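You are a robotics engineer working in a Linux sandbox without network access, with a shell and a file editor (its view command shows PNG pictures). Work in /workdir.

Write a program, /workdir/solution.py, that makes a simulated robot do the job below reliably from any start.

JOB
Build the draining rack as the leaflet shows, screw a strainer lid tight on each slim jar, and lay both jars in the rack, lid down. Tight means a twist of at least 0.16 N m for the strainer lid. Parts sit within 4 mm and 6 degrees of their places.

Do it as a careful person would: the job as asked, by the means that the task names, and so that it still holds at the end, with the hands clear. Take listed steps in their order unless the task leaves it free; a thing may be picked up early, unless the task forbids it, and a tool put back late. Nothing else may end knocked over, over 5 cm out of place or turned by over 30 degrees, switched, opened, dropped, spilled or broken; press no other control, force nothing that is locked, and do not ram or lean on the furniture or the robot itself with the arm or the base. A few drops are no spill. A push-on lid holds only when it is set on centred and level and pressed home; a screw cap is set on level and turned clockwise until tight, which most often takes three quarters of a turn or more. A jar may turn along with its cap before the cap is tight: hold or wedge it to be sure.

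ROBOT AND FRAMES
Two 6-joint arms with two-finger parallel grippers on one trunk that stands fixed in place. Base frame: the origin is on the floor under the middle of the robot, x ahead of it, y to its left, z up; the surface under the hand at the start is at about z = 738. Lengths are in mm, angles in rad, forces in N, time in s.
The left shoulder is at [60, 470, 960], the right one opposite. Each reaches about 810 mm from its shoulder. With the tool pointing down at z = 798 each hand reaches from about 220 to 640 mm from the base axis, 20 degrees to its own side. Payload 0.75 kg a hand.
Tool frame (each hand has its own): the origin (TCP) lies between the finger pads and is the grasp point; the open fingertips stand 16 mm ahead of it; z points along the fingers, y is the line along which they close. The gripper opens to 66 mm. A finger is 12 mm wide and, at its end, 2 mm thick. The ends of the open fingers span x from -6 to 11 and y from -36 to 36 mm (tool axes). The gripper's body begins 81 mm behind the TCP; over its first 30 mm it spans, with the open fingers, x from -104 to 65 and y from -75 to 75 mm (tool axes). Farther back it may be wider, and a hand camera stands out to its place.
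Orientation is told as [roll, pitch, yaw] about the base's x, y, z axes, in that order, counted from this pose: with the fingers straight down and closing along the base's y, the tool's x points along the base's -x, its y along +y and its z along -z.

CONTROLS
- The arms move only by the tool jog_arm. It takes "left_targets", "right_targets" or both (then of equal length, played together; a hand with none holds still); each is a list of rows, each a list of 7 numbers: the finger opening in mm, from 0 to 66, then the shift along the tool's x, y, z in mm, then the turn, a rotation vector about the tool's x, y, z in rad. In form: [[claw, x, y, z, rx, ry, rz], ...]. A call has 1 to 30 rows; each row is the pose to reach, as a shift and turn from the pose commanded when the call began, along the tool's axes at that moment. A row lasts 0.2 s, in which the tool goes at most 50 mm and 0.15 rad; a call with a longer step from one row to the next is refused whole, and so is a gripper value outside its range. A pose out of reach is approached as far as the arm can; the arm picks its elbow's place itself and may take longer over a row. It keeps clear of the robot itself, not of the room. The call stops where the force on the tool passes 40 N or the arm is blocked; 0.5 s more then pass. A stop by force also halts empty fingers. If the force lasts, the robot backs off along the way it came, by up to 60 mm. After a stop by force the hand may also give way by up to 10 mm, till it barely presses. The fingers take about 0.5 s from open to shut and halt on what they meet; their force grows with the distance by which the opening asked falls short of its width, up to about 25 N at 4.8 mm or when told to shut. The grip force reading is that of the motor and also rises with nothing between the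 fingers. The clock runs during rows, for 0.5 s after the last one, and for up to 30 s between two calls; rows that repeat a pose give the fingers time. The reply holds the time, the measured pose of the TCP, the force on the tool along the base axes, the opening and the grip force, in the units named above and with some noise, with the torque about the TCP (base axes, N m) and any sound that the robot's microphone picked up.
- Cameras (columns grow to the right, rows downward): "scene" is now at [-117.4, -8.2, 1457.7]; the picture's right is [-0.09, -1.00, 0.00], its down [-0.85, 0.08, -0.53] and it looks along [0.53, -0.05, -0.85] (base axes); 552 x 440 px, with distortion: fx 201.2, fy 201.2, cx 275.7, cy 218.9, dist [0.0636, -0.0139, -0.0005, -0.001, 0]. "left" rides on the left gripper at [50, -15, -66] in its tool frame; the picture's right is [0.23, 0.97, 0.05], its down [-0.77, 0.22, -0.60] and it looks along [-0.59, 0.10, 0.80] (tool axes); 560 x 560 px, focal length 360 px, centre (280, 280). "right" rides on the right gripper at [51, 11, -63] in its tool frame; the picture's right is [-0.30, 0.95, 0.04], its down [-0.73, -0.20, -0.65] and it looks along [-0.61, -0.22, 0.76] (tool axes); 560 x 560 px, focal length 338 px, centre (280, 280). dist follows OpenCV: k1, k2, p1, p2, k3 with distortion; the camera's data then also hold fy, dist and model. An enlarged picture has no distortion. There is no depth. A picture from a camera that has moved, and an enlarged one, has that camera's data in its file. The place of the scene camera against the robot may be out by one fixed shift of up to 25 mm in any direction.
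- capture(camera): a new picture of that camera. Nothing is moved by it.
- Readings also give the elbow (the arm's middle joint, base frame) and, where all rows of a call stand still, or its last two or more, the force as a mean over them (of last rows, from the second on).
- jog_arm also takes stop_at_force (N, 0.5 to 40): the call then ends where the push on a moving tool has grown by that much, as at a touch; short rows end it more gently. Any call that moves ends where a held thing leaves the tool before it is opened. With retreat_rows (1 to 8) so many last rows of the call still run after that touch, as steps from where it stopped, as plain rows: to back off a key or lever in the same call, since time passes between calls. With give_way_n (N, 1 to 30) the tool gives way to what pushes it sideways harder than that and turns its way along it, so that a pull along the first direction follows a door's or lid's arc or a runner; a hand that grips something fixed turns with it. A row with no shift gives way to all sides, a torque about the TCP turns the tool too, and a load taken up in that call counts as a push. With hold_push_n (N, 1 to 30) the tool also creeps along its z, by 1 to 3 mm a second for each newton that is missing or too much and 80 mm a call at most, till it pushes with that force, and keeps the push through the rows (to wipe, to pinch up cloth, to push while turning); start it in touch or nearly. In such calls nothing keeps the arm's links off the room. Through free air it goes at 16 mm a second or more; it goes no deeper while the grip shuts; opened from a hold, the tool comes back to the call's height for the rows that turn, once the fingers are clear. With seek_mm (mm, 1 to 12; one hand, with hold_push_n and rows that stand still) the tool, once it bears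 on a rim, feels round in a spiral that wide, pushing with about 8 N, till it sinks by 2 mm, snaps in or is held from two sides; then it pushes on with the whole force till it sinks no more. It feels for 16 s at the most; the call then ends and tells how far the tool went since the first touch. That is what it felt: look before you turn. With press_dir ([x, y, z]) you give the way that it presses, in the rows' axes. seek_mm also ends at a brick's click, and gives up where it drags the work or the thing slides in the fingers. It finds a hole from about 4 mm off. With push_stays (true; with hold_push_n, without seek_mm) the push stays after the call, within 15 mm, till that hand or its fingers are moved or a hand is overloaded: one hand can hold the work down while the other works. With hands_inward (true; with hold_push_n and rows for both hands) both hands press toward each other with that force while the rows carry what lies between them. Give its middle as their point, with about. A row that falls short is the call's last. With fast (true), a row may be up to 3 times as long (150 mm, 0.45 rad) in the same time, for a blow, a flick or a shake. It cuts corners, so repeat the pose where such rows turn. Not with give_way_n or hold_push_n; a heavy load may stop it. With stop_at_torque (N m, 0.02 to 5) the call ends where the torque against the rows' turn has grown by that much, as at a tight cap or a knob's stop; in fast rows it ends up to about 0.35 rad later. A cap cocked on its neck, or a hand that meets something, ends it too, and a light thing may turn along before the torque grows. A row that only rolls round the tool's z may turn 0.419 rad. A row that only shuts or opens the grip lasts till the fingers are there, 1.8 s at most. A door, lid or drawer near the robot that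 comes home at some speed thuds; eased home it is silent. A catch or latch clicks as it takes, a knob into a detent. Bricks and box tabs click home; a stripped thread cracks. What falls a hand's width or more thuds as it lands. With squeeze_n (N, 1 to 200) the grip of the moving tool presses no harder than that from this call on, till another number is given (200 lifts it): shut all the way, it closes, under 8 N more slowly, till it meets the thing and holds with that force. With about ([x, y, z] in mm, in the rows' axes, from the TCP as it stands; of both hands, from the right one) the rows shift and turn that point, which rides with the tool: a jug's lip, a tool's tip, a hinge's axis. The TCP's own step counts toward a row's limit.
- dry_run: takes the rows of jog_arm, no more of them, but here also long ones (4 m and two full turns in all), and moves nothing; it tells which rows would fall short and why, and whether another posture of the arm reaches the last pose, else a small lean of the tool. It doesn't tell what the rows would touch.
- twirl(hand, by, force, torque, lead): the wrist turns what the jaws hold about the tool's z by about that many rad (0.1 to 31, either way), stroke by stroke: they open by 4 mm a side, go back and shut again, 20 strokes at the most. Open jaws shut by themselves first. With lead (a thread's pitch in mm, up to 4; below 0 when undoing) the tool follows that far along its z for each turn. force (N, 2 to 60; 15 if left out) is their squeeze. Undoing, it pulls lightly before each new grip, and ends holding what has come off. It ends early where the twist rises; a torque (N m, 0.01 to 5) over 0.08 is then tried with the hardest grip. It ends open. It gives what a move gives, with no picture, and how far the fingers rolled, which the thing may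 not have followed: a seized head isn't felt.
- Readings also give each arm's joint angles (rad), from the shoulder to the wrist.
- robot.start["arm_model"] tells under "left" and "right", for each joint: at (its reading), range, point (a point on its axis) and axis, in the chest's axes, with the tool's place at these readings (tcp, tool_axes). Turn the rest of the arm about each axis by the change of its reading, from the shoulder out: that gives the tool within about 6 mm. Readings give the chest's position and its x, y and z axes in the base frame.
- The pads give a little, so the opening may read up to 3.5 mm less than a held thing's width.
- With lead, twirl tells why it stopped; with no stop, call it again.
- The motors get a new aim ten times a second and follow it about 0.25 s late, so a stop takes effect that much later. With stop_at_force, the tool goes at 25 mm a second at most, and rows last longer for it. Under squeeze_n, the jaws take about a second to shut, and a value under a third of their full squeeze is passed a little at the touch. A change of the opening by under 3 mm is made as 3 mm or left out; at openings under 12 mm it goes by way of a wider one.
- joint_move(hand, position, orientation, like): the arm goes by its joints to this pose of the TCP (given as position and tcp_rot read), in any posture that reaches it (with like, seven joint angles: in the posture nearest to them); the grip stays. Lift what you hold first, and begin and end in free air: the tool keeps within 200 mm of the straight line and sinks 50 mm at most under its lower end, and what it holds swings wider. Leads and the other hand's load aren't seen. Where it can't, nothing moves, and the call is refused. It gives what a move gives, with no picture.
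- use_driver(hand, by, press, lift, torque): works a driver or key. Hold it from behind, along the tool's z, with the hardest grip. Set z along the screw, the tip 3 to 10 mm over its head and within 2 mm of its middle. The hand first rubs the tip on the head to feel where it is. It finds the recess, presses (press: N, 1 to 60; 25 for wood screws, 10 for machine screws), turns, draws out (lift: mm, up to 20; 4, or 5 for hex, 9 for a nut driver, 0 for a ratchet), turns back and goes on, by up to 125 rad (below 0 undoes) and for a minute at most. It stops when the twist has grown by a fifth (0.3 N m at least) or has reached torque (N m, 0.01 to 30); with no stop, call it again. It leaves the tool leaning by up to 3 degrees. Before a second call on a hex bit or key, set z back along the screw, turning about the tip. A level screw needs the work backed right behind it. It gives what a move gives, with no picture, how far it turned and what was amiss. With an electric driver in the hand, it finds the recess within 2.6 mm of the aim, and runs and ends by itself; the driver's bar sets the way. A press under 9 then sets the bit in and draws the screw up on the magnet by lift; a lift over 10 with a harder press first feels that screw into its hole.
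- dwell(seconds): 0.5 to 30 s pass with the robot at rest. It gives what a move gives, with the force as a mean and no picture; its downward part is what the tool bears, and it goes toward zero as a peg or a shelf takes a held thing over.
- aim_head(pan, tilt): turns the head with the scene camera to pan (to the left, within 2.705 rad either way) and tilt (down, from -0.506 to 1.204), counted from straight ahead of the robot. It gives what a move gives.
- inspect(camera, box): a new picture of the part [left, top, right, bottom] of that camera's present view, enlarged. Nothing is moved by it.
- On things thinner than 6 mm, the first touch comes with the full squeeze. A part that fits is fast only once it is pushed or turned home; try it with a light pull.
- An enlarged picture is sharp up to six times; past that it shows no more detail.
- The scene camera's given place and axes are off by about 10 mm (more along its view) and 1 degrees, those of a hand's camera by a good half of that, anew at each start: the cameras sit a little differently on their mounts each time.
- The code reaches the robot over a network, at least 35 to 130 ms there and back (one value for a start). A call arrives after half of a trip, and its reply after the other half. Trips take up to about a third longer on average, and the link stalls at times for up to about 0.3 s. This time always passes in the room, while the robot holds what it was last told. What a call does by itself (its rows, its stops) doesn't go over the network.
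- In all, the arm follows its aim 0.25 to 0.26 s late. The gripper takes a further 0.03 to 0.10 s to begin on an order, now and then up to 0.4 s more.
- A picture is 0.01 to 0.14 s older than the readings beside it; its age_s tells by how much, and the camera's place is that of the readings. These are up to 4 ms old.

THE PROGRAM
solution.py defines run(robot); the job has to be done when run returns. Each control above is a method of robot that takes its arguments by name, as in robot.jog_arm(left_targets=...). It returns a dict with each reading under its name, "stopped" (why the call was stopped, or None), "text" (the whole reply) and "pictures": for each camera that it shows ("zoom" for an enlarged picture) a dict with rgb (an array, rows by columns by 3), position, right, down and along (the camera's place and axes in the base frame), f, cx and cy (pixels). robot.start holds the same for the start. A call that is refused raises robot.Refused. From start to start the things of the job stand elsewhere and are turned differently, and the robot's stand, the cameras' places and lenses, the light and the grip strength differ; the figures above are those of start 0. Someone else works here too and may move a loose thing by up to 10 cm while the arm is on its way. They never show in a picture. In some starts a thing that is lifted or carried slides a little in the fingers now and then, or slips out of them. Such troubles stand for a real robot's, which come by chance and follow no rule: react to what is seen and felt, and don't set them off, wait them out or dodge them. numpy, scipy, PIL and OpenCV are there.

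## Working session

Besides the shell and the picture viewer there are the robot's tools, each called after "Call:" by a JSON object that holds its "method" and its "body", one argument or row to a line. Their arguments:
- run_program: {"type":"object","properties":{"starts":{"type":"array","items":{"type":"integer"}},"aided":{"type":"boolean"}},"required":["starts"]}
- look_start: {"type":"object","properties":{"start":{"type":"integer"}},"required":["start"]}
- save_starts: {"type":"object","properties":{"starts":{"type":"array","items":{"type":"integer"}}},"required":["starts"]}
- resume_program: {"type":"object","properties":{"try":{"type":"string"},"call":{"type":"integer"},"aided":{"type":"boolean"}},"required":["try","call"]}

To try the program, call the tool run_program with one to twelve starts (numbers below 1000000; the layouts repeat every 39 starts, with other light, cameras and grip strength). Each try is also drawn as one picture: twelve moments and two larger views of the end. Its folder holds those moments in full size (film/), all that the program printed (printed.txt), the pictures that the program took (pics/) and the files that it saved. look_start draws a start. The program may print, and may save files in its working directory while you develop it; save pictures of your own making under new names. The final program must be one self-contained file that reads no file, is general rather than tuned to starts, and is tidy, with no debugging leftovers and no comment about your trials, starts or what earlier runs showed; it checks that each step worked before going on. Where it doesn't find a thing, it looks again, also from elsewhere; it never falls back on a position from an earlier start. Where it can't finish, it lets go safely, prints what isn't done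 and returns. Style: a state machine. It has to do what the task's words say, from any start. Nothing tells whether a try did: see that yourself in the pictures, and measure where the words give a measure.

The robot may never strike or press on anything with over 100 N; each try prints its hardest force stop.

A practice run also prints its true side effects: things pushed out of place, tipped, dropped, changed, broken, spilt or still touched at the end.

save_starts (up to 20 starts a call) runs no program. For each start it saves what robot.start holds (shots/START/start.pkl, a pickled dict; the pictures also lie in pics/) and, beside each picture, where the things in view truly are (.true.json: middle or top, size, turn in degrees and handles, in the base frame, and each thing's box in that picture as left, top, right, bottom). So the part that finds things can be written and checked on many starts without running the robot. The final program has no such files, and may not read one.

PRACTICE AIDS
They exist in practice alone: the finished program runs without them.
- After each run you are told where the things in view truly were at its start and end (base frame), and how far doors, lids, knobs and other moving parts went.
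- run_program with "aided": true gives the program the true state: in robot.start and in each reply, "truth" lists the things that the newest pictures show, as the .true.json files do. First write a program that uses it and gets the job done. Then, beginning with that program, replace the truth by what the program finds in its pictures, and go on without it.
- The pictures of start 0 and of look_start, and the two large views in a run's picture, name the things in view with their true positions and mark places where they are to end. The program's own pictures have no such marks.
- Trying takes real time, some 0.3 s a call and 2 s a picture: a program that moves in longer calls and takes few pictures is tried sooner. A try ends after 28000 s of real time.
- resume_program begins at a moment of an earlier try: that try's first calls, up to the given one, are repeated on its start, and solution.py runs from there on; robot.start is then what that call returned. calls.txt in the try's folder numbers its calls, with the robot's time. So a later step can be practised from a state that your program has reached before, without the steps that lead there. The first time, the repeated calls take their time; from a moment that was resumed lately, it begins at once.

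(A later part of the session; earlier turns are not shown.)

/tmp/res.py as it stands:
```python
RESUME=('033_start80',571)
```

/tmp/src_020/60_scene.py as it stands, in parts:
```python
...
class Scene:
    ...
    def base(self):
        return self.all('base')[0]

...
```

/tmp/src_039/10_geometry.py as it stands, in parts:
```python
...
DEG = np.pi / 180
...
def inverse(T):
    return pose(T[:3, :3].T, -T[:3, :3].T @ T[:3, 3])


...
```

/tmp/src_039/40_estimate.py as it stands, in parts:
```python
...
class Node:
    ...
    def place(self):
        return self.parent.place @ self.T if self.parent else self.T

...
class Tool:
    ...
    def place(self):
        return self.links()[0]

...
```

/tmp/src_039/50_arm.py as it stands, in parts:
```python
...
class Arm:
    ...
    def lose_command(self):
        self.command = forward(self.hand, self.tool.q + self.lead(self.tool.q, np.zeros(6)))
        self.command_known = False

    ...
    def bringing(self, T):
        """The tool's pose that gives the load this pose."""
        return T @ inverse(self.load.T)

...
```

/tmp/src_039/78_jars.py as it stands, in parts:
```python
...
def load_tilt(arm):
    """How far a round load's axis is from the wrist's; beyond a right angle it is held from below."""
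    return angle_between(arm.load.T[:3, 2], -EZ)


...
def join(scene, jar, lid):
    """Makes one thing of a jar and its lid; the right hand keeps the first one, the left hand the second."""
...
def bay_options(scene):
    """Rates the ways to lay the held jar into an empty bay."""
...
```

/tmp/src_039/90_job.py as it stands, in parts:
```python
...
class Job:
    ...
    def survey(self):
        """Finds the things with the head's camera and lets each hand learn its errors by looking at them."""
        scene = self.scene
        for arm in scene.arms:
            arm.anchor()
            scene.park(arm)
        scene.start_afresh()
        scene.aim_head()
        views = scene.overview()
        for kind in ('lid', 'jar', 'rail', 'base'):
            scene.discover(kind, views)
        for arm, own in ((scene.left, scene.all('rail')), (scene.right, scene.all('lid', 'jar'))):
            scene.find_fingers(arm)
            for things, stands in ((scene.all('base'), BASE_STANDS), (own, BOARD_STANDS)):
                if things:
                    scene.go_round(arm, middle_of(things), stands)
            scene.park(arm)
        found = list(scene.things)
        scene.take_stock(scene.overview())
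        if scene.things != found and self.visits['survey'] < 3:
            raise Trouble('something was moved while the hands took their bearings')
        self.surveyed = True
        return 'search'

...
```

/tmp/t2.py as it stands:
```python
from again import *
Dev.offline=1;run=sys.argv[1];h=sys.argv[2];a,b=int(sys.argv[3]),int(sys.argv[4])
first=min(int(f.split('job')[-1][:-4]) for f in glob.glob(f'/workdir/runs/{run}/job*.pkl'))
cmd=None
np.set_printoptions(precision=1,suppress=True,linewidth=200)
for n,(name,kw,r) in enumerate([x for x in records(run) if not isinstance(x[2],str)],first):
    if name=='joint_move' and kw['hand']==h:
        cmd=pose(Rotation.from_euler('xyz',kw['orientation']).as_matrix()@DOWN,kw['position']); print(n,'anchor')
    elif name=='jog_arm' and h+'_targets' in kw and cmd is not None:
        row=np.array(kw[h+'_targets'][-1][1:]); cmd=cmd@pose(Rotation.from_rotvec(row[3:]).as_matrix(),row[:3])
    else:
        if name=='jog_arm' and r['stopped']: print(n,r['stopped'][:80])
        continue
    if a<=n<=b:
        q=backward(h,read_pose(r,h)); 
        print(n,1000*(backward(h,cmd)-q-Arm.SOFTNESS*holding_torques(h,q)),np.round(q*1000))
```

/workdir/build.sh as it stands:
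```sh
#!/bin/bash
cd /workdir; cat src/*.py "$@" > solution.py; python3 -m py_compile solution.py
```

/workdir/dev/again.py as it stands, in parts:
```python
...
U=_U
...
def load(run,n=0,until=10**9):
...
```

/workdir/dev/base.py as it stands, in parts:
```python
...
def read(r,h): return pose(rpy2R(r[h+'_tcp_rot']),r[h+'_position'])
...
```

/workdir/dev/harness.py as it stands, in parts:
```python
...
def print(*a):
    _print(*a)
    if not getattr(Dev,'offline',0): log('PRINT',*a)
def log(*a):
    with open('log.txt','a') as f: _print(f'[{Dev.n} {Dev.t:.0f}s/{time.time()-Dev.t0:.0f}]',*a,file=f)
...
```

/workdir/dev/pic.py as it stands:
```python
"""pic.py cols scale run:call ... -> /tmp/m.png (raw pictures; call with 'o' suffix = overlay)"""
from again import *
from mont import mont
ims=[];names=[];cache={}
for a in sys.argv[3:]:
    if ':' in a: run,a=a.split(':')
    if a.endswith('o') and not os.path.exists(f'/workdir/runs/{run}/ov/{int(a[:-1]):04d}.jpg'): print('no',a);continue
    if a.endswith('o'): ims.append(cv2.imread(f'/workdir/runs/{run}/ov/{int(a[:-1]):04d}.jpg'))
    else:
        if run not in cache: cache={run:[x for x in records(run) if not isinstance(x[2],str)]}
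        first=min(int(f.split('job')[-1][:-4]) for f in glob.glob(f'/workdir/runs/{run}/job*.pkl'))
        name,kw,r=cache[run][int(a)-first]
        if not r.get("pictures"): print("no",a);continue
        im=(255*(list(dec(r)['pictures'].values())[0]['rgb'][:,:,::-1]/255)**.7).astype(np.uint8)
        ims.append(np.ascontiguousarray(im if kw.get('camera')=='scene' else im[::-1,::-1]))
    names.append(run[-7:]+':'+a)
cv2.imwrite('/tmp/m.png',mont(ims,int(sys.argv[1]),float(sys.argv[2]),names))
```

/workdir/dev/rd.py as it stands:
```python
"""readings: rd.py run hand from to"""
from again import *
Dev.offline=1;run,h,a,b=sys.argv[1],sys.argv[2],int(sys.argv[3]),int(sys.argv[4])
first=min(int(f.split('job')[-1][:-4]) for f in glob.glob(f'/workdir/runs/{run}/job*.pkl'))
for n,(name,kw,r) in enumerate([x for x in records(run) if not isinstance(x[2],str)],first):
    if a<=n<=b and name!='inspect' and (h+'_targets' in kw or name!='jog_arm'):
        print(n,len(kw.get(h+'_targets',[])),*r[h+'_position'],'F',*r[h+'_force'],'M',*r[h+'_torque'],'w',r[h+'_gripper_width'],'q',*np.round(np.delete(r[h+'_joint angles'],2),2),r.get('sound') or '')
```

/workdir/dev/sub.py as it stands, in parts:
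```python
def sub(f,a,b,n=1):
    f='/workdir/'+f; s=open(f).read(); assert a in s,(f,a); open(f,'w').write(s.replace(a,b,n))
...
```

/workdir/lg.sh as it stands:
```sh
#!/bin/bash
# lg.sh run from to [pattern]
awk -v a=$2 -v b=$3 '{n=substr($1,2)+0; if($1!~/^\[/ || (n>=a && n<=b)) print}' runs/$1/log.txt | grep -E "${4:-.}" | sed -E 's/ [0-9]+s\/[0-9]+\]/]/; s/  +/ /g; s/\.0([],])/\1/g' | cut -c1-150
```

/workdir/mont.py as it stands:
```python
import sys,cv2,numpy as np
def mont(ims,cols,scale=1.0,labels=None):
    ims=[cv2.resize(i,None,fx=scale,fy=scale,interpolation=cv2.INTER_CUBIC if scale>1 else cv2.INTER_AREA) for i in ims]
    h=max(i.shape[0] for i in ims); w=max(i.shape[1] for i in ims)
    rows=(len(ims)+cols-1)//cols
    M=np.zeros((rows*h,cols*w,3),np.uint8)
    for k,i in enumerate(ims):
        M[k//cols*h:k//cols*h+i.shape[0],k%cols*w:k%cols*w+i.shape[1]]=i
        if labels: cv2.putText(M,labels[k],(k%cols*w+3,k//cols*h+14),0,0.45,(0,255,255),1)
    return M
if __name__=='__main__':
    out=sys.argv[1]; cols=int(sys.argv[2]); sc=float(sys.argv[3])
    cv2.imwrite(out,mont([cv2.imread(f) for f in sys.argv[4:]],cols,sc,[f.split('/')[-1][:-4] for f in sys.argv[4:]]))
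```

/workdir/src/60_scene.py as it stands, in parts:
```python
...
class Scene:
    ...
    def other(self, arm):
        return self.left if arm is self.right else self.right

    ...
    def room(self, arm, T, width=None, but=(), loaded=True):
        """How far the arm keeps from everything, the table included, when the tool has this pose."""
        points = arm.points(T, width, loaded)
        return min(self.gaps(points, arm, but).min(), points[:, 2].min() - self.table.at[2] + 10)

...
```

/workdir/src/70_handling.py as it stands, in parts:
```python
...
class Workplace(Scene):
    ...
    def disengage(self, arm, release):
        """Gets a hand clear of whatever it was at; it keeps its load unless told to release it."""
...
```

```bash
cd /workdir && ./py /tmp/t2.py 036_start128 left 330 520 | cut -c1-60; echo; ./py /tmp/t2.py 038_start51 left 15 260 | cut -c1-60;  echo; ./py /tmp/t2.py 038_start55 right 30 200 | cut -c1-60 | head -40; grep -h "out of reach" runs/038_start55/log.txt | head -1
```

```text
1 anchor
333 [ -4.4 -15.3   9.2   0.4  -3.9  -4.6] [  290.   864.  10
336 [-3.1 18.9  5.3  2.9  1.6 -4.1] [  289.   880.  1050.   
339 [-3.5 17.1  4.8  4.9 -0.1  2.7] [  290.   948.  1063.   
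342 [ -2.4 -14.9   1.1   3.7  -1.1  -1.1] [  289.   943.  10
343 [ 4.2 19.8  5.2 -0.2  2.1 -0.9] [  289.   944.  1064.   
344 [ 4.3 18.2  6.6 -0.9  0.4 -0.5] [  289.   945.  1062.   
345 [  2.5 -19.1   2.8   0.9  -0.1   2.2] [  290.   897.  10
348 [ 3.6 15.6 -5.4 -2.8  1.1  3.6] [1244.  828.  907.  -32.
353 [ -4.2  13.1  12.8  -1.7 -12.2  -0.6] [1243.  847.  920.
357 [-4.2 14.6 12.5  2.4 -8.6 -4.9] [1243.  852.  933.  -38.
358 [ -3.9 -17.8   4.8   2.4  -0.6  -3.1] [1243.  852.  942.
359 [ -3.7 -15.5  -5.2   1.7   1.4  -2.6] [1243.  849.  940.
363 [ -3.   12.1  20.    1.  -14.3  -0.1] [1242.  871.  947.
367 [  3.7 -17.6  11.3   0.6  -3.    2.2] [1242.  867.  956.
368 [  2.7 -16.4   8.4   0.6   2.    3.1] [1243.  865.  959.
369 [  3.5 -12.4  -8.7  -0.1   8.2   1.3] [1243.  813.  886.
376 [ -7.  -12.2  14.1   2.6   0.   -4.3] [  58. -394. 2153.
396 stopped in row 5 (right hand): the force on the tool pas
438 [ 2.4 10.   6.4  7.8 -0.7 -9.6] [  605.   998.  1427.  1
441 [ 0.5 10.1  2.5  1.9 -4.2 -2.1] [  635.  1039.  1368.  1
442 [ -3.5 -20.1  12.5   5.4  -2.6 -10.3] [  631.  1037.  13
445 [ 4.2  9.4  6.1  8.7 -5.3 -2.2] [  695.  1154.  1183.  2
448 [ 3.9  7.  10.4  7.9 -5.9 -7.9] [  695.  1157.  1178.  2

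1 anchor
16 [ -1.6  20.9 -15.7   2.8   8.1  -0.6] [ 760.  886.  527. 
18 [ -0.5 -12.4  -1.6  -4.   -1.2  -0.6] [  382.   855.   50
20 [  0.1 -14.5  10.4   1.9  -2.5   3.5] [ 500.  308. 1446. 
22 [ 1.4 14.9 -2.8  2.4  1.4  4.4] [ 653.  765.  692.   34. 
24 [-5.9 -9.4  4.   3.1  3.6 -7. ] [  42. -399. 2155.   39. 
108 stopped in row 4 (right hand): the force on the tool pas
173 [ 6.4  6.1 -7.4 -5.1  1.9  4.8] [1021.  408. 1533.  339.
207 [ -1.2 -21.1  12.3  -2.9   3.8   4.4] [  34. -393. 2153.
224 [ 2.3 -2.4  3.9  0.4  0.7 -4.8] [  744.   -25.  2139.   
259 [  0.3  13.7 -10.9  -3.6   6.1   7.3] [ 577.  666. 1398.

3 anchor
30 [-3.6 16.2 -1.7  3.4 -0.9 -2.3] [ 730.  871.  525.   72. 
32 [-0.8  9.8  9.  -3.5 -4.7 -3.1] [  426.   881.   502.   -
34 [  3.6 -12.4   6.5   0.    0.2   6.9] [ 506.  519. 1141. 
36 [  1.9   9.2 -17.2   1.3  11.    5.4] [ 664.  881.  528. 
38 [-2.3 -8.8  9.5  0.2 -2.  -0. ] [  64. -415. 2120.  -22. 
45 [ 1.5 14.9 -3.5  0.6 -1.1  2.2] [ 454.  549. 1072. -101. 
47 [ -3.2 -16.4  11.9   3.1  -6.3  -5.4] [ 109.  456. 1221. 
49 [ 4.1 12.7 -1.6 -3.   2.5  6. ] [ 311.  469. 1215.  -28. 
51 [ -5.1 -10.8   9.    5.2   3.9  -6.3] [  65. -413. 2119. 
167 [ 3.  18.5 -7.1  0.1  4.7 -1.3] [ 937.  819. 1061.  -17.
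170 [ 2.1 22.  -2.3 -0.8  8.8  6.6] [ 937.  836. 1083.  -18.
173 [ 1.8 12.7  1.   2.6 -4.5  1.6] [ 937.  911. 1086.  -20.
176 [  2.4 -15.    8.    3.1   1.1  -5.6] [ 937.  899. 1091.
177 [ 2.  17.5  2.9  3.4 -2.1 -0.6] [ 937.  905. 1096.  -19.
178 [ 1.7 14.1 -4.3  1.8  6.5  1.4] [ 937.  909. 1091.  -17.
179 [ 1.6 14.3 -3.6 -0.   4.3  2. ] [ 938.  909. 1090.  -16.
180 [ 16.7 -24.8  11.9   1.1  -3.4  -8.7] [ 936.  849. 1207.
183 [ 16.8 -20.2   4.7   4.5   3.6 -19.8] [ 936.  842. 1218.
186 [ -2.5 -14.6   4.5   1.7   1.9  -2.7] [ 955.  837. 1219.
187 [ -2.1 -20.2   3.8   0.3  -3.4   1.1] [ 955.  755. 1185.
192 [-3.3 13.2  1.1 -1.  -1.9  4.4] [ 281.  878.  733.  -35.
195 [ -2.1 -11.    3.4   4.6  -1.4   0.4] [ 269.  867.  793.
196 [ 3.5 14.2  2.8  2.6 -2.8 -0.9] [ 270.  878.  782.  -18.
199 [ 1.6 16.4  2.9  0.2  2.8  0.8] [ 271.  924.  887.  -16.
[108 179s/245] TEXT left hand out of reach, approached as far as the arm can: row 1 (row 1: the arm can't take that pose from this posture; short by 0.0 mm and 0.052 rad)
```

```bash
cd /workdir && cat > /tmp/e2.py <<'E'
from sub import sub
sub('src/90_job.py','''        scene = self.scene
        scene.disengage(scene.right''','''        scene = self.scene
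        if any(arm.reply.get('stopped') for arm in scene.arms):  # a stop resets the commands of both hands
            for arm in scene.arms:
                arm.lose_command()
        scene.disengage(scene.right''')
E
./py /tmp/e2.py && ./build.sh dev/harness.py && cat res.sh && cat src/72_base.py src/76_rails.py
```

```text
#!/bin/bash
# res.sh run call [extra files]
echo "RESUME=('$1',$2)" > /tmp/res.py; shift; shift; /workdir/build.sh dev/harness.py /tmp/res.py "$@"
# ---------------------------------------------------------------- drawing the base to where both hands reach it

RACK_PLACE = np.array([286.0, -50.0, np.pi / 2])
BASE_EDGE = np.array([complex(x, y) for x in range(-110, 111, 22) for y in range(-85, 86, 17)
                      if abs(x) == 110 or abs(y) == 85] + [complex(x, -97) for x in (-30, 0, 30)])
Hold = namedtuple('Hold', 'point closing width lever')  # `lever` is the torque it bears per unit of the base's drag
BASE_HOLDS = ([Hold(complex(x, y), 0, 26.0, 40.0) for x in (-97, 97) for y in (-52, 0, 52)]
              + [Hold(complex(x, y), np.pi / 2, 3.0, 18.0) for x in (-55, 0, 55) for y in (-83.5, 83.5) if x or y > 0]
              + [Hold(-89.5j, np.pi / 2, 15.0, 25.0)])
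FRICTION_RADIUS = 75.0
BASE_LEANS = (0, -0.17, 0.17, -0.35, 0.35, -0.6, 0.6)  # of the hand along the edge that it holds
BASE_CANTS = (0, -0.15, 0.15)  # and across it, which holds for a short way only


def base_is_placed(scene):
    """Whether the base is near enough to the rack's place; the more it carries, the farther off it may stay."""
    x, y, yaw = flat(scene.base.place) - RACK_PLACE
    leeway = np.inf if scene.all('closed jar') else 2.5 if scene.riders('side') or scene.carrier.load else 1
    return max(abs(x + 1) / 11, abs(y) / 25, abs(wrap(yaw)) / (6 * DEG)) < leeway


class SlidePlan:
    """From every place of the base, the cheapest way to the rack's place: clear of things, with few and easy grips."""
    CELL, FIRST, SHAPE = np.array([15, 15, 7.5 * DEG]), np.array([-1, -9, 0]), (24, 24, 48)
    NEW_GRIP = 120.0

    def __init__(self, scene, rack, grips):
        cells = np.indices(self.SHAPE).reshape(3, -1).T
        self.places = RACK_PLACE + (cells + self.FIRST) * self.CELL
        self.grips = [None] + grips
        middles, spins, count = self.places[:, :2] @ [1, 1j], np.exp(1j * self.places[:, 2]), len(cells)
        floor = np.stack(np.meshgrid(np.arange(0, 900, 4), np.arange(-500, 500, 4), scene.table.at[2] + [5, RIM_TOP],
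                                     indexing='ij'), axis=-1)
        free = np.where(floor[..., 0] > 230, scene.gaps(floor, but=rack), AMPLE).min(axis=-1)
        edge = (middles[:, None] + spins[:, None] * BASE_EDGE + 2 + 502j) / 4
        crowding = 6 * np.maximum(1 - free[edge.real.astype(int), edge.imag.astype(int)].min(axis=1) / 26, 0) ** 2
        links = []
        for layer, (arm, hold) in list(enumerate(self.grips))[1:]:
            spots, across = middles + spins * hold.point, spins * np.exp(1j * hold.closing)
            outward = (spots - complex(*SHOULDERS[arm.hand][:2])) / across
            wrist = np.abs([outward.real, outward.imag]).T - HAND_LENGTH * np.sin([BASE_CANTS[-1], BASE_LEANS[-1]])
            usable = (np.linalg.norm(wrist.clip(min=0), axis=1) < WRIST_REACH) & (crowding < 9)
            usable &= spots.real > 255 + 25 * np.abs(across.real)
            for tall in set(scene.all('jar', 'side')) - set(rack):
                usable &= np.abs(spots - complex(*tall.at[:2])) > 100
            here = np.flatnonzero(usable)
            stretch = 1 + np.maximum(np.abs(outward) - 580, 0) / 40
            strain = stretch + crowding ** 2 + crowding
            links.append((here, layer * count + here, self.NEW_GRIP * stretch[here]))
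            for step in np.indices((3, 3, 3)).reshape(3, -1).T[:13] - 1:
                there = np.ravel_multi_index((cells[here] + step).T, self.SHAPE, mode=('clip', 'clip', 'wrap'))
                move, angle = complex(*(step * self.CELL)[:2]), step[2] * self.CELL[2]
                length = np.hypot(abs(move), FRICTION_RADIUS * angle)
                offset = spins[here] * np.exp(0.5j * angle) * hold.point
                lever = (FRICTION_RADIUS ** 2 * angle - (offset.conj() * move).imag) / length
                cost = length * (strain[here] + (lever / hold.lever) ** 2)
                valid = usable[there] & (cells[there] - cells[here] == step)[:, :2].all(axis=1)
                links.append((layer * count + here[valid], layer * count + there[valid], cost[valid]))
        starts, ends, costs = map(np.concatenate, zip(*links))
        graph = csr_matrix((costs, (starts, ends)), shape=(len(self.grips) * count,) * 2)
        self.onward = dijkstra(graph, directed=False, indices=self.cell(RACK_PLACE), return_predecessors=True)[1]

    def cell(self, place):
        index = np.round((place - RACK_PLACE) / self.CELL).astype(int) - self.FIRST
        return np.ravel_multi_index(index, self.SHAPE, mode=('clip', 'clip', 'wrap'))

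    def leg(self, place):
        """The next arm and hold, and the places through which they take the base."""
        node, count, route = self.onward[self.cell(place)], len(self.places), []
        if node < 0:
            raise Trouble('no hand gets at the base')
        arm, hold = self.grips[node // count]
        while node >= count:
            route.append(self.places[node % count])
            node = self.onward[node]
        route = np.array([place] + route[1:])
        route[:, 2] = np.unwrap(route[:, 2])
        route[1:-1] = (route[:-2] + route[1:-1] + route[2:]) / 3
        return arm, hold, route


def next_slide(scene, rack):
    """An arm, its hold on the base, the hand's pose there, and the route as far as it gets with that."""
    base, sides = rack[0], scene.riders('side')
    holds = [hold for hold in BASE_HOLDS if all(abs(side.T[0, 3] - hold.point.real) > 60 for side in sides)]
    grips = list(product(scene.arms, holds))
    while grips:
        arm, hold, route = SlidePlan(scene, rack, grips).leg(flat(base.place))
        options = []
        for cant, lean, roll in product(BASE_CANTS, BASE_LEANS, (0, np.pi)):
            slant = 4 * abs(lean) + 10 * abs(cant)
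            tips = from_above((hold.point.real, hold.point.imag, 9 + slant), hold.closing + roll, lean)
            grip = tips @ pose(rot_x(cant)) @ shift(z=-16)
            poses = [base.place @ grip @ shift(z=-55)]
            poses += [scene.table.place @ standing(*place) @ grip for place in route[:6 if cant else None]]
            count = scene.passable(arm, poses, hold.width + 16, rack) - 1
            if count >= min(len(route), 4) and scene.room(arm, poses[1], hold.width + 16, [base]) > 0:
                options.append((count - slant / 2, arm, hold, grip, route[:count]))
        if options:
            return max(options, key=lambda option: option[0])[1:]
        grips.remove((arm, hold))
    raise Trouble('no hand gets at the base')


def draw_base(scene):
    base, rack = scene.base, [scene.base] + scene.riders('side', 'rail')
    for part in rack[1:]:
        part.hand_over(base)
    for arm in scene.arms:
        scene.park(arm)
    arm, hold, grip, route = next_slide(scene, rack)
    scene.close_in(arm, base, Grip(grip, hold.width, hold.width + 16, 55))
    arm.shut(base, hold.width)
    for stretch in np.array_split(route[1:], (len(route) + 2) // 3) + [route[-1:]]:
        held = standing(*flat(inverse(base.place) @ arm.place @ inverse(grip)), 1.0) @ grip
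        poses = [arm.place] + [scene.table.place @ standing(*place) @ held for place in stretch]
        if angle_between(held[:3, 1], grip[:3, 1]) > 22 * DEG or scene.passable(arm, poses, None, rack, 0) < len(poses):
            break
        steps = [blend(A, B, share) for A, B in zip(poses, poses[1:]) for share in (0.33, 0.67, 1)]
        pull = poses[-1][:3, 3] - poses[-2][:3, 3]
        arm.follow([arm.tool.motor_angles(T) for T in steps], free=False, push=unit(pull) * min(norm(pull) / 3, 4))
        base.put(scene.table, standing(*flat(arm.place @ inverse(held))), doubt((5, 5, 0.7), (0.4, 0.4, 3)))
        if not confirmed(scene.look(base, None, arm)):
            raise Trouble('the base did not follow the hand')
    arm.line(arm.place, free=False)
    scene.let_go(arm, hold.width + 20, 50)
    base.put(scene.table, standing(*flat(base.place)), 2 * ON_TABLE)
    scene.confirm(base, None)


# ---------------------------------------------------------------- laying the rails into the notches

RAIL_LEANS = np.array([0, -10, 10, -20, 20, -30, 30]) * DEG


def rail_seat(scene, notch):
    """The pose of a rail that lies in this notch of both sides as they stand."""
    y, z = NOTCHES[notch]
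    a, b = [apply(side.place, (0, y, z - 0.3)) for side in sorted(scene.all('side'), key=lambda side: side.at[1])]
    return frame((a + b) / 2, EZ, np.cross(EZ, b - a))


def rail_offsets(scene, rail, notch):
    """How far the rail's ends are from their places in a notch."""
    ends = np.array([(-SLOT_X, 0, 0), (SLOT_X, 0, 0)])
    found = apply(inverse(rail_seat(scene, notch)) @ rail.place, ends)
    return found[np.argsort(found[:, 0])] - ends


def lies_in_notch(scene, rail, notch):
    within = (8, 2.5, 2.2) if scene.held(rail) else 12 if scene.covered(rail) else (8, 3, 4)
    return (np.abs(rail_offsets(scene, rail, notch)) < within).all()


def notched(scene):
    """For each notch, from the lowest up, the rail that has been left in it, or None."""
    return [next((rail for rail in scene.resting('rail') if lies_in_notch(scene, rail, notch)), None)
            for notch in range(len(NOTCHES))]


def rail_grips(scene, arm, place):
    """Grips from above, best in the rod's middle and as deep as the ground under it allows."""
    along = place[:3, 0]
    level = inverse(place) @ frame(place[:3, 3], EZ - along[2] * along, np.cross(EZ, along))
    for x, lean, roll, depth in product((0, -39, 39), RAIL_LEANS, (-np.pi / 2, np.pi / 2), (1, 6)):
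        T = level @ pose(rot_x(lean)) @ from_above((x, 0, 0), roll, 0, depth)
        yield Grip(T, WIDTHS['rail'], 24, 55, 0.2 * (place @ T)[1, 0] - abs(x) / 6 - 3 * abs(lean) - 0.9 * depth)


def take_rail(scene):
    scene.take(scene.left, [rail for rail in scene.all('rail') if rail not in notched(scene)], rail_grips, 30)


def lay_rail(scene):
    arm, base, options = scene.carrier, scene.base, []
    helper, rail, notch = scene.other(arm), arm.load, notched(scene).index(None)
    scene.park(helper)
    for spin, flip in product(np.arange(0, 360, 8) * DEG, (0, np.pi)):
        lie = pose(rot_z(flip) @ rot_x(spin))
        T = arm.bringing(rail_seat(scene, notch) @ shift(z=25) @ lie)
        if T[2, 2] < -0.8 and arm.room(T) > 0.07:
            merit = min(scene.room(arm, T), 5) + 20 * min(arm.room(T), 0.25) - 10 * T[2, 2] + 0.2 * T[1, 0]
            options.append((merit, lie))
    lie, = best_of(options, 'the hand does not get at the notches')

    def goal(height, aside=(0, 0)):
        seat = rail_seat(scene, notch)
        centring = np.clip(apply(inverse(seat), base.at)[0], -1.5, 1.5)
        return arm.bringing(seat @ shift(centring + aside[0], aside[1], height) @ lie)

    def measure():
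        scene.measure((helper, None, arm), rail, base, *scene.all('side'))
        return rail_offsets(scene, rail, notch)

    scene.travel(arm, goal(35))
    scene.watch(helper, apply(rail_seat(scene, notch), (30 * SIDE_SIGN[arm.hand], 0, 0)), 105 * DEG, 35 * DEG)
    for height in (22, 14):
        measure()
        arm.reach(goal(height), 4.0, tries=2)
    off = measure()
    for attempt in range(4):
        arm.line(goal(-1.5, -attempt * np.clip(off.mean(axis=0)[:2], -1, 1)), 3.0, free=False)
        off = measure()
        if lies_in_notch(scene, rail, notch):
            break
    else:
        raise Trouble('the rail does not go down into its notches')
    arm.line(goal(-0.5), 3.0, free=False)
    scene.let_go(arm, 22, 50, onto=base)
    measure()
```

```bash
cd /workdir && ./res.sh 039_start101 141 && sed -n 138,146p runs/039_start101/calls.txt | cut -c1-100
```

```text
138 228.6 s jog_arm
139 231.4 s jog_arm
140 231.5 s inspect
141 231.6 s inspect
142 238.8 s jog_arm
143 239.6 s jog_arm
144 244.6 s jog_arm
145 244.7 s inspect
146 244.8 s inspect
```

Call:
{"method": "resume_program", "body": {
  "try": "039_start101",
  "call": 141,
  "aided": true
}}

```text
start 101: the program ran to its end; ended at 1061 s after 557 calls; force stops 0; side effects: none; picture: runs/040_start101/film.png
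truly, at the start (base frame, mm): rack base middle [540.0, 38.0, 741.0], turned -95.0 degrees; rack rail middle [445.0, 302.0, 758.0], turned 7.0 degrees; rack rail middle [500.0, 308.0, 758.0], turned 7.0 degrees; rack rail middle [554.0, 315.0, 758.0], turned 7.0 degrees; rack side middle [493.0, -346.0, 791.0], turned 77.0 degrees; slim jar middle [612.0, -187.0, 793.0], turned -138.0 degrees; rack side middle [502.0, -384.0, 791.0], turned 76.0 degrees; slim jar middle [586.0, -289.0, 793.0], turned -142.0 degrees; strainer lid middle [510.0, -187.0, 747.0], turned -100.0 degrees; strainer lid middle [483.0, -253.0, 747.0], turned -29.0 degrees; jar board middle [529.0, -272.0, 742.0], turned -104.0 degrees; rail board middle [499.0, 308.0, 745.0], turned -83.0 degrees
truly, at the end (base frame, mm): rack base middle [277.0, -54.0, 741.0], turned 93.0 degrees; rack rail middle [313.0, -52.0, 777.0], turned 4.0 degrees; rack rail middle [260.0, -56.0, 794.0], turned 4.0 degrees; rack rail middle [225.0, -59.0, 830.0], turned 4.0 degrees; rack side middle [266.0, 35.0, 789.0], turned 93.0 degrees; slim jar middle [267.0, -15.0, 831.0], turned -112.0 degrees; rack side middle [277.0, -145.0, 789.0], turned 93.0 degrees; slim jar middle [272.0, -94.0, 831.0], turned 90.0 degrees; strainer lid middle [307.0, -92.0, 796.0], turned -26.0 degrees; strainer lid middle [302.0, -13.0, 796.0], turned 64.0 degrees; rail board middle [500.0, 308.0, 745.0], turned -83.0 degrees; jar board middle [529.0, -272.0, 742.0], turned -104.0 degrees
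The rack is built, and both jars lie in it with their lids tight.
```

```bash
cd /workdir && ./lg.sh 040_start101 0 240 'STATE|PRINT|FOOT' | head -30; ./res.sh 039_start99 643
```

```text
[141] STATE slot_side
[152] FOOT_OFFSETS [-1.4 -9.17 15.56 -0.8 -8.11 31.99] lean -1.1
[156] FOOT_OFFSETS [ 0. -6.7 15.48 0.61 -5.75 31. ] lean -0.9
[160] FOOT_OFFSETS [-0.36 -8.04 4.57 0.43 -7.17 19.49] lean -0.7
[164] FOOT_OFFSETS [-0.23 -1.38 2.4 0.44 -0.48 17.48] lean -0.7
[168] FOOT_OFFSETS [-0.12 -0.77 1.04 0.25 -0.46 9.92] lean -0.8
[172] FOOT_OFFSETS [ 0.12 -0.05 -0.32 0.35 -0.05 0.68] lean -0.6
[179] STATE check
[182] STATE take_side
[198] STATE slot_side
[208] FOOT_OFFSETS [-0.97 -7.12 14.51 -1.61 -6.1 30.67] lean -0.7
[212] FOOT_OFFSETS [-0.1 -8.01 18.14 -0.8 -7.08 33.54] lean -1.0
[216] FOOT_OFFSETS [-1.43 -6.58 12.65 -3.47 -6.56 12.82] lean -1.3
[220] FOOT_OFFSETS [ 0.79 -8.74 6.1 0.07 -7.86 21. ] lean -1.2
[224] FOOT_OFFSETS [ 0.12 -0.46 3.24 -0.6 0.34 17.47] lean -1.3
[228] FOOT_OFFSETS [ 0.18 -0.21 0.54 -0.71 0.07 9.04] lean -1.2
[232] FOOT_OFFSETS [ 0.05 0.24 -0.62 -0.41 0.24 -0.21] lean -1.0
[239] STATE check
```

Call:
{"method": "resume_program", "body": {
  "try": "039_start99",
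  "call": 643,
  "aided": true
}}

```text
start 99: the program ran to its end; ended at 1235 s after 221 calls; force stops 0; side effects: none; picture: runs/041_start99/film.png
truly, at the start (base frame, mm): rack base middle [551.0, 18.0, 751.0], turned -98.0 degrees; rack rail middle [492.0, 284.0, 768.0], turned -14.0 degrees; rack rail middle [547.0, 282.0, 768.0], turned -1.0 degrees; rack rail middle [602.0, 281.0, 768.0], turned -1.0 degrees; rack side middle [569.0, -327.0, 800.0], turned 85.0 degrees; slim jar middle [639.0, -168.0, 803.0], turned -17.0 degrees; rack side middle [559.0, -360.0, 800.0], turned 85.0 degrees; slim jar middle [621.0, -283.0, 803.0], turned -139.0 degrees; strainer lid middle [540.0, -140.0, 757.0], turned -17.0 degrees; strainer lid middle [512.0, -255.0, 757.0], turned -56.0 degrees; rail board middle [547.0, 282.0, 755.0], turned -91.0 degrees; jar board middle [575.0, -258.0, 752.0], turned -95.0 degrees
truly, at the end (base frame, mm): rack base middle [294.0, -56.0, 751.0], turned 92.0 degrees; rack rail middle [329.0, -55.0, 787.0], turned 2.0 degrees; rack rail middle [277.0, -56.0, 804.0], turned 2.0 degrees; rack rail middle [242.0, -57.0, 839.0], turned 2.0 degrees; rack side middle [285.0, 34.0, 798.0], turned 92.0 degrees; slim jar middle [298.0, 197.0, 795.0], turned -18.0 degrees; rack side middle [291.0, -145.0, 798.0], turned 92.0 degrees; slim jar middle [368.0, -233.0, 795.0], turned -135.0 degrees; strainer lid middle [368.0, -233.0, 845.0], turned 54.0 degrees; strainer lid middle [298.0, 197.0, 845.0], turned 14.0 degrees; rail board middle [547.0, 282.0, 755.0], turned -91.0 degrees; jar board middle [575.0, -258.0, 752.0], turned -95.0 degrees
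lay_jar: the left arm cannot bend that way
lay_jar: the jar does not go down into its bay
lay_jar: the jar does not go down into its bay
lay_jar: the jar does not go down into its bay
lay_jar: the jar does not go down into its bay
lay_jar: the jar does not go down into its bay
lay_jar: the jar does not go down into its bay
lay_jar: the jar does not go down into its bay
lay_jar: the jar does not go down into its bay
Not done: jars
```

```bash
cd /workdir && ./lg.sh 041_start99 0 99999 'STATE|PRINT|MOVED|carried jar|SLID|LOST|BAY_OFF|SHIFTED|REFUTED|UNSURE|STOPPED|TEXT|REFUSED' | head -60; ./py dev/rd.py 041_start99 left 643 720
```

```text
[643] STATE lay_jar
[649] carried jar [448, -74, 795] -> [268, -20, 900] 108.0 118
[650] SLID closed jar [ -1. -25.1 -15.1 -17. 0.7 -0.1]
[650] PRINT lay_jar: the left arm cannot bend that way
[650] STATE recover
[653] STATE check
[656] STATE lay_jar
[661] carried jar [268, -20, 900] -> [285, -17, 874] 129.0 135
[665] carried jar [285, -17, 874] -> [285, -16, 858] 129.0 135
[666] BAY_OFFSETS [ 0.91 11.46 -12.14 0.8 11.99 -12.14]
[669] carried jar [285, -16, 858] -> [285, -17, 850] 130.0 135
[670] BAY_OFFSETS [-0.15 5.89 -6.13 0.04 6.2 -6.13]
[673] MOVED side [291, -146, 798] -> [292, -148, 798] 92.0 3
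[673] carried jar [285, -17, 850] -> [287, -20, 850] 131.0 136
[673] MOVED rail [241, -58, 839] -> [241, -62, 839] 2.0 90
[673] MOVED side [284, 34, 798] -> [284, 31, 798] 92.0 4
[674] BAY_OFFSETS [-3.88 8.1 -4.71 -1.76 6.73 -4.75]
[674] PRINT lay_jar: the jar does not go down into its bay
[674] STATE recover
[677] STATE check
[678] carried jar [287, -20, 850] -> [288, -19, 879] 130.0 136
[681] SHIFTED rail [-4.6 -1.4 -0.5 -0. 0.1 -0.8]
[681] STATE lay_jar
[686] carried jar [288, -19, 879] -> [284, -17, 875] 132.0 135
[690] carried jar [284, -17, 875] -> [286, -18, 862] 132.0 134
[691] BAY_OFFSETS [ -0.57 14.65 -13.91 -1.16 15.57 -13.92]
[694] carried jar [286, -18, 862] -> [285, -17, 851] 132.0 135
[695] BAY_OFFSETS [-0.37 6.98 -6.99 -0.21 7.45 -6.99]
[698] carried jar [285, -17, 851] -> [287, -19, 852] 133.0 136
[699] BAY_OFFSETS [-2.58 9.67 -5.71 -0.62 7.91 -5.75]
[699] PRINT lay_jar: the jar does not go down into its bay
[699] STATE recover
[702] STATE check
[703] carried jar [287, -19, 852] -> [287, -18, 880] 133.0 136
[705] STATE lay_jar
[710] carried jar [287, -18, 880] -> [286, -17, 875] 133.0 135
[714] carried jar [286, -17, 875] -> [284, -17, 861] 133.0 135
[715] BAY_OFFSETS [ 0.28 12.71 -14.49 0.17 12.88 -14.49]
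[718] carried jar [284, -17, 861] -> [286, -16, 851] 133.0 135
[719] BAY_OFFSETS [ 1.25 7.72 -6.21 1.31 7.85 -6.21]
[722] carried jar [286, -16, 851] -> [288, -17, 852] 134.0 136
[723] BAY_OFFSETS [-1.5 10.39 -4.82 0.78 8.31 -4.88]
[723] PRINT lay_jar: the jar does not go down into its bay
[723] STATE recover
[726] STATE check
[727] MOVED side [292, -148, 798] -> [291, -145, 798] 92.0 0
[727] MOVED side [284, 31, 798] -> [285, 34, 798] 92.0 0
[727] MOVED rail [241, -62, 839] -> [241, -57, 839] 2.0 90
[727] carried jar [288, -17, 852] -> [288, -17, 879] 134.0 136
[730] SHIFTED rail [ 5.1 1.4 0.1 0.1 -0.1 0.7]
[730] STATE lay_jar
[735] carried jar [288, -17, 879] -> [284, -17, 878] 133.0 135
[739] carried jar [284, -17, 878] -> [285, -17, 859] 132.0 135
[740] BAY_OFFSETS [ 0.42 12.5 -12.21 0.03 12.71 -12.21]
[743] carried jar [285, -17, 859] -> [286, -17, 853] 133.0 135
[744] BAY_OFFSETS [-0.76 8.59 -7.83 -0.19 8.33 -7.83]
[747] carried jar [286, -17, 853] -> [287, -19, 853] 134.0 136
[747] MOVED side [285, 34, 798] -> [285, 32, 798] 92.0 3
[747] MOVED side [291, -145, 798] -> [292, -148, 798] 92.0 3
[747] MOVED rail [241, -57, 839] -> [242, -62, 839] 2.0 90
643 0 443.6 -73.4 811.9 F -2.4 1.5 4.3 M 0.01 -0.05 0.04 w 54.0 q 0.73 1.14 1.18 2.06 1.02 -2.41 
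645 30 315.6 -75.6 910.8 F -7.5 6.7 -2.2 M -0.08 -0.07 0.14 w 54.0 q 0.81 1.01 0.88 1.26 1.46 -0.3 
646 21 301.1 -19.5 875.7 F 0.9 0.1 0.9 M 0.03 0.04 -0.07 w 54.0 q 0.87 1.07 0.64 0.75 1.78 1.04 
651 0 301.1 -19.5 875.6 F -0.3 -0.7 0.4 M 0.04 0.05 -0.11 w 54.0 q 0.87 1.07 0.64 0.75 1.78 1.04 
652 0 301.1 -19.5 875.6 F 1.3 -0.1 0.5 M 0.09 0.05 -0.12 w 54.0 q 0.87 1.07 0.64 0.75 1.78 1.04 
653 3 301.0 -19.1 874.8 F -5.3 5.7 -0.7 M -0.05 -0.08 0.03 w 54.0 q 0.87 1.07 0.64 0.75 1.78 1.04 
658 13 309.4 -19.2 839.1 F 0.8 0.3 -0.2 M 0.05 -0.05 -0.14 w 54.0 q 0.76 1.09 0.95 1.13 1.6 0.69 
663 10 309.7 -18.1 823.6 F -6.9 6.2 1.9 M 0.03 -0.02 -0.1 w 54.0 q 0.76 1.12 0.94 1.13 1.59 0.67 
667 9 309.8 -18.5 814.9 F -7.1 7.3 3.2 M 0.11 -0.09 0.01 w 54.0 q 0.76 1.14 0.93 1.14 1.59 0.66 
671 9 311.6 -21.0 814.6 F -9.6 9.9 11.5 M 0.68 -0.3 0.36 w 54.0 q 0.76 1.16 0.91 1.15 1.59 0.7 
675 0 311.6 -21.1 814.6 F -8.4 10.0 11.3 M 0.67 -0.3 0.35 w 54.0 q 0.76 1.16 0.9 1.15 1.59 0.7 
676 0 311.6 -21.1 814.6 F -7.6 10.1 11.2 M 0.68 -0.27 0.3 w 54.0 q 0.76 1.16 0.9 1.15 1.59 0.7 
677 12 312.6 -20.3 843.7 F 6.0 -6.2 -7.1 M -0.04 -0.11 0.09 w 54.0 q 0.76 1.09 0.93 1.14 1.61 0.73 
683 5 309.2 -19.7 839.8 F 8.3 -8.0 -6.2 M 0.03 -0.02 -0.14 w 54.0 q 0.76 1.07 1.01 1.18 1.57 0.64 
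688 11 311.4 -20.1 827.3 F 0.0 0.8 -0.2 M -0.07 0.06 -0.11 w 54.0 q 0.76 1.09 1.0 1.18 1.56 0.61 
692 10 310.2 -19.1 816.6 F -5.3 5.3 2.9 M 0.1 -0.04 -0.17 w 54.0 q 0.76 1.12 0.99 1.18 1.55 0.61 
696 9 311.4 -19.9 816.2 F -6.5 8.0 12.0 M 0.83 -0.31 0.31 w 54.0 q 0.75 1.13 0.97 1.19 1.56 0.64 
700 0 311.4 -19.9 816.2 F -6.1 7.4 11.0 M 0.75 -0.19 0.15 w 54.0 q 0.75 1.13 0.97 1.19 1.56 0.64 
701 0 311.4 -19.9 816.2 F -5.5 6.9 11.1 M 0.7 -0.25 0.13 w 54.0 q 0.75 1.13 0.97 1.19 1.56 0.64 
702 11 311.2 -19.3 844.9 F 5.6 -6.0 -6.1 M -0.03 -0.11 0.15 w 54.0 q 0.75 1.06 1.0 1.18 1.58 0.67 
707 5 310.7 -19.3 840.3 F 1.1 -0.9 -0.1 M -0.05 0.1 -0.11 w 54.0 q 0.75 1.07 1.01 1.18 1.57 0.63 
712 11 308.5 -18.8 825.9 F -4.2 4.2 0.6 M -0.07 0.1 -0.13 w 54.0 q 0.76 1.1 1.0 1.18 1.56 0.61 
716 9 310.8 -17.3 816.3 F -4.7 3.8 3.1 M 0.13 -0.06 -0.1 w 54.0 q 0.75 1.12 0.99 1.18 1.56 0.6 
720 9 312.5 -18.5 815.8 F -8.7 12.1 13.0 M 0.91 -0.33 0.29 w 54.0 q 0.75 1.13 0.98 1.19 1.57 0.64 
```

View /workdir/runs/041_start99/film.png

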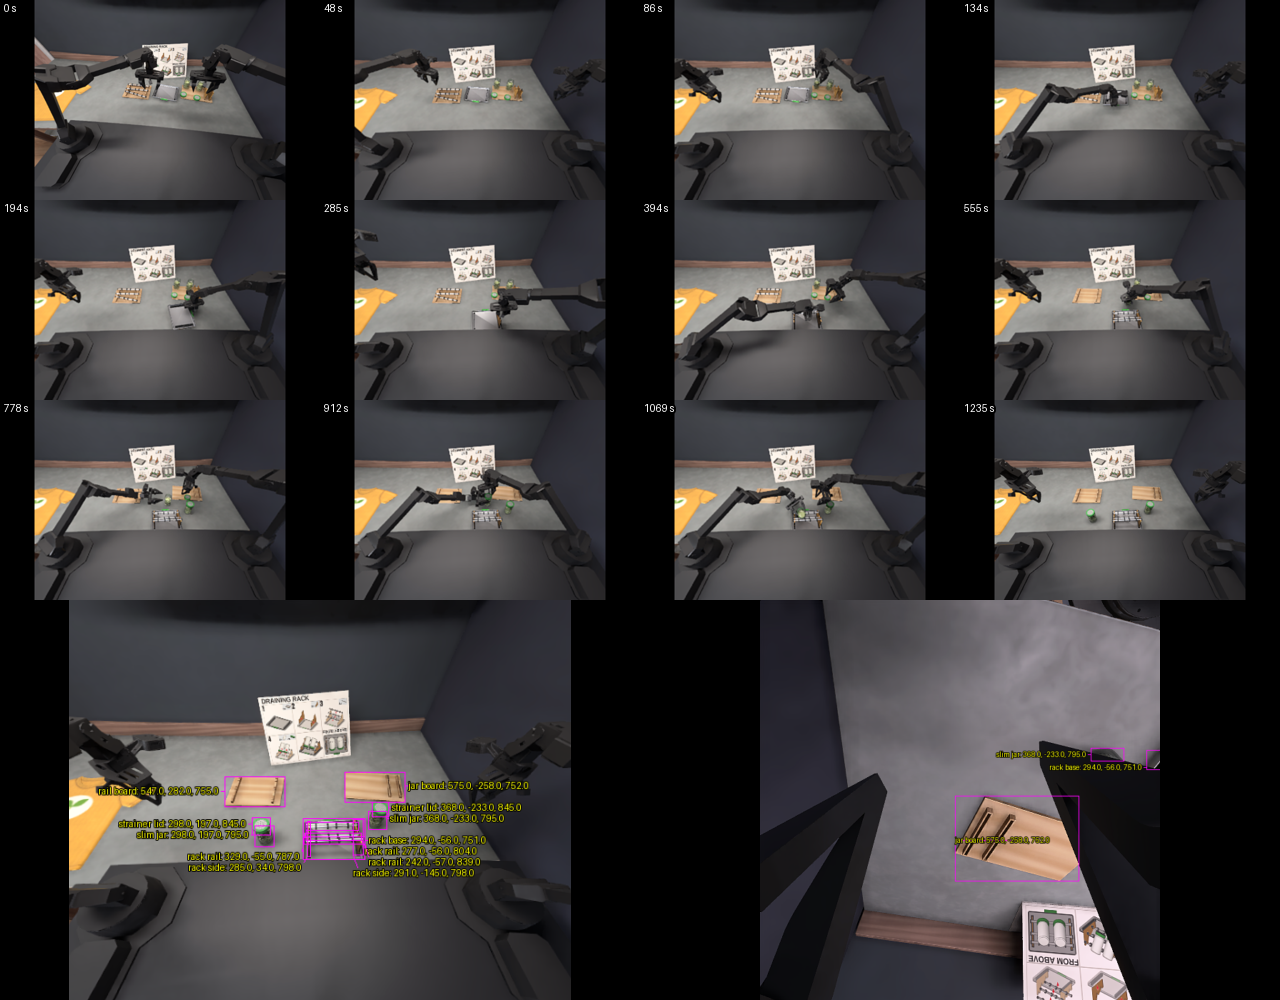

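```bash
cd /workdir && cat > dev/t_bay.py <<'E'
from again import *
import re
for d in sorted(sum((glob.glob('/workdir/runs/'+p) for p in sys.argv[1:]),[])):
    RUN=os.path.basename(d);out=[]
    for N in [int(x) for x in re.findall(r'\[(\d+) [^\]]*\] STATE lay_jar',open(d+'/log.txt').read())][:4]:
        u=U(open(f'{d}/job{N}.pkl','rb'));u.robot=None;job,state=u.load();sc=job.scene;arm=sc.carrier
        o=bay_options(sc)
        if not o: out.append('none');continue
        _,bay,lie=max(o,key=lambda x:x[0]);T=arm.bringing(sc.base.place@lie)
        g=inverse(arm.load.T)
        out.append('%s%d room %.1f ease %.2f h %.0f tilt %.0f'%(arm.hand[0],N,sc.room(arm,T,but=[sc.other(arm)],loaded=False),arm.room(T),g[2,3],load_tilt(arm)/DEG))
    print(RUN[:3]+RUN[9:],' | '.join(out))
E
./py dev/t_bay.py '041*' '039*' '037*' '038*'; ./py dev/pic.py 3 0.9 041_start99:672 673 674
```

```text
03712 l608 room 6.2 ease 0.11 h 77 tilt 87 | r652 room 6.4 ease 0.23 h 77 tilt 88
03713 l611 room 1.8 ease 0.09 h 77 tilt 87 | r654 room 6.5 ease 0.23 h 77 tilt 88
03714 l640 room 2.7 ease 0.07 h 77 tilt 87 | r684 room 6.9 ease 0.25 h 78 tilt 87
03715 l638 room 3.6 ease 0.05 h 79 tilt 87 | r680 room 6.7 ease 0.23 h 77 tilt 87
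03716 l614 room 3.9 ease 0.04 h 77 tilt 87 | r656 room 6.0 ease 0.25 h 77 tilt 88
03717 l621 room 5.7 ease 0.06 h 77 tilt 87 | r668 room 7.2 ease 0.22 h 78 tilt 88
03718 l729 room 3.4 ease 0.07 h 79 tilt 88 | r773 room 6.3 ease 0.19 h 78 tilt 88
03719 l618 room 4.9 ease 0.08 h 77 tilt 87 | r659 room 6.8 ease 0.23 h 77 tilt 87
03720 l684 room 5.5 ease 0.09 h 76 tilt 87 | r725 room 7.1 ease 0.06 h 77 tilt 88 | r769 room 6.2 ease 0.18 h 78 tilt 80
03721 l605 room 1.2 ease 0.31 h 79 tilt 87 | r647 room 6.8 ease 0.22 h 77 tilt 87
03722 
03723 l634 room 5.0 ease 0.09 h 79 tilt 87 | r680 room 7.4 ease 0.18 h 79 tilt 87
038100 l799 room 5.2 ease 0.04 h 78 tilt 87 | r842 room 6.9 ease 0.29 h 77 tilt 88 | r880 room 6.6 ease 0.25 h 77 tilt 88
03822 l720 room 4.0 ease 0.09 h 77 tilt 87 | r766 room 6.5 ease 0.23 h 77 tilt 87
03851 l644 room 6.1 ease 0.08 h 79 tilt 87 | r691 room 8.0 ease 0.23 h 77 tilt 87
03852 
03853 l598 room 3.3 ease 0.04 h 78 tilt 88 | r640 room 6.7 ease 0.26 h 77 tilt 87
03854 l646 room 3.3 ease 0.05 h 78 tilt 87 | r688 room 6.6 ease 0.19 h 78 tilt 88
03855 l703 room 2.9 ease 0.09 h 79 tilt 88 | r745 room 6.3 ease 0.22 h 78 tilt 88
03857 l646 room 4.2 ease 0.08 h 77 tilt 87 | r692 room 6.1 ease 0.31 h 78 tilt 88
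03859 l652 room 6.5 ease 0.04 h 77 tilt 87 | r694 room 6.3 ease 0.21 h 78 tilt 87
03860 l653 room 5.0 ease 0.06 h 76 tilt 87 | r694 room 6.8 ease 0.26 h 78 tilt 88
03861 l625 room 4.4 ease 0.07 h 79 tilt 87 | r666 room 6.4 ease 0.25 h 78 tilt 87
03862 l639 room 3.4 ease 0.08 h 80 tilt 88 | r680 room 8.3 ease 0.09 h 77 tilt 87 | r722 room 8.4 ease 0.19 h 77 tilt 80
039101 l908 room 5.8 ease 0.08 h 77 tilt 87 | r951 room 7.0 ease 0.24 h 77 tilt 88
039139 l660 room 3.6 ease 0.09 h 79 tilt 87 | r702 room 7.1 ease 0.24 h 77 tilt 88
03952 l616 room 3.0 ease 0.04 h 78 tilt 87 | r659 room 6.1 ease 0.27 h 78 tilt 89
03957 l626 room 4.8 ease 0.07 h 77 tilt 88 | r670 room 7.4 ease 0.29 h 78 tilt 87
03990 l668 room 6.2 ease 0.15 h 78 tilt 88 | r710 room 7.7 ease 0.16 h 78 tilt 80
03992 l601 room 3.2 ease 0.06 h 77 tilt 87 | r644 room 6.4 ease 0.23 h 77 tilt 88
03993 l637 room 4.9 ease 0.06 h 77 tilt 87 | r678 room 7.0 ease 0.21 h 78 tilt 87
03994 l634 room 4.5 ease 0.08 h 78 tilt 88 | r675 room 7.1 ease 0.16 h 78 tilt 87
03995 l606 room 5.7 ease 0.10 h 78 tilt 88 | r648 room 7.2 ease 0.24 h 78 tilt 87
03997 l748 room 4.5 ease 0.08 h 78 tilt 87 | r789 room 7.8 ease 0.28 h 77 tilt 87
03998 l590 room 5.3 ease 0.10 h 78 tilt 87 | r635 room 6.2 ease 0.24 h 77 tilt 88
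03999 l643 room 5.0 ease 0.08 h 77 tilt 87 | r684 room 8.5 ease 0.06 h 78 tilt 88 | r708 room 8.8 ease 0.06 h 78 tilt 87 | r732 room 8.6 ease 0.07 h 77 tilt 87
04199 l643 room 5.0 ease 0.08 h 77 tilt 87 | l656 room -3.1 ease 0.06 h 96 tilt 71 | l681 room -3.0 ease 0.08 h 95 tilt 70 | l705 room -2.7 ease 0.08 h 95 tilt 70
```

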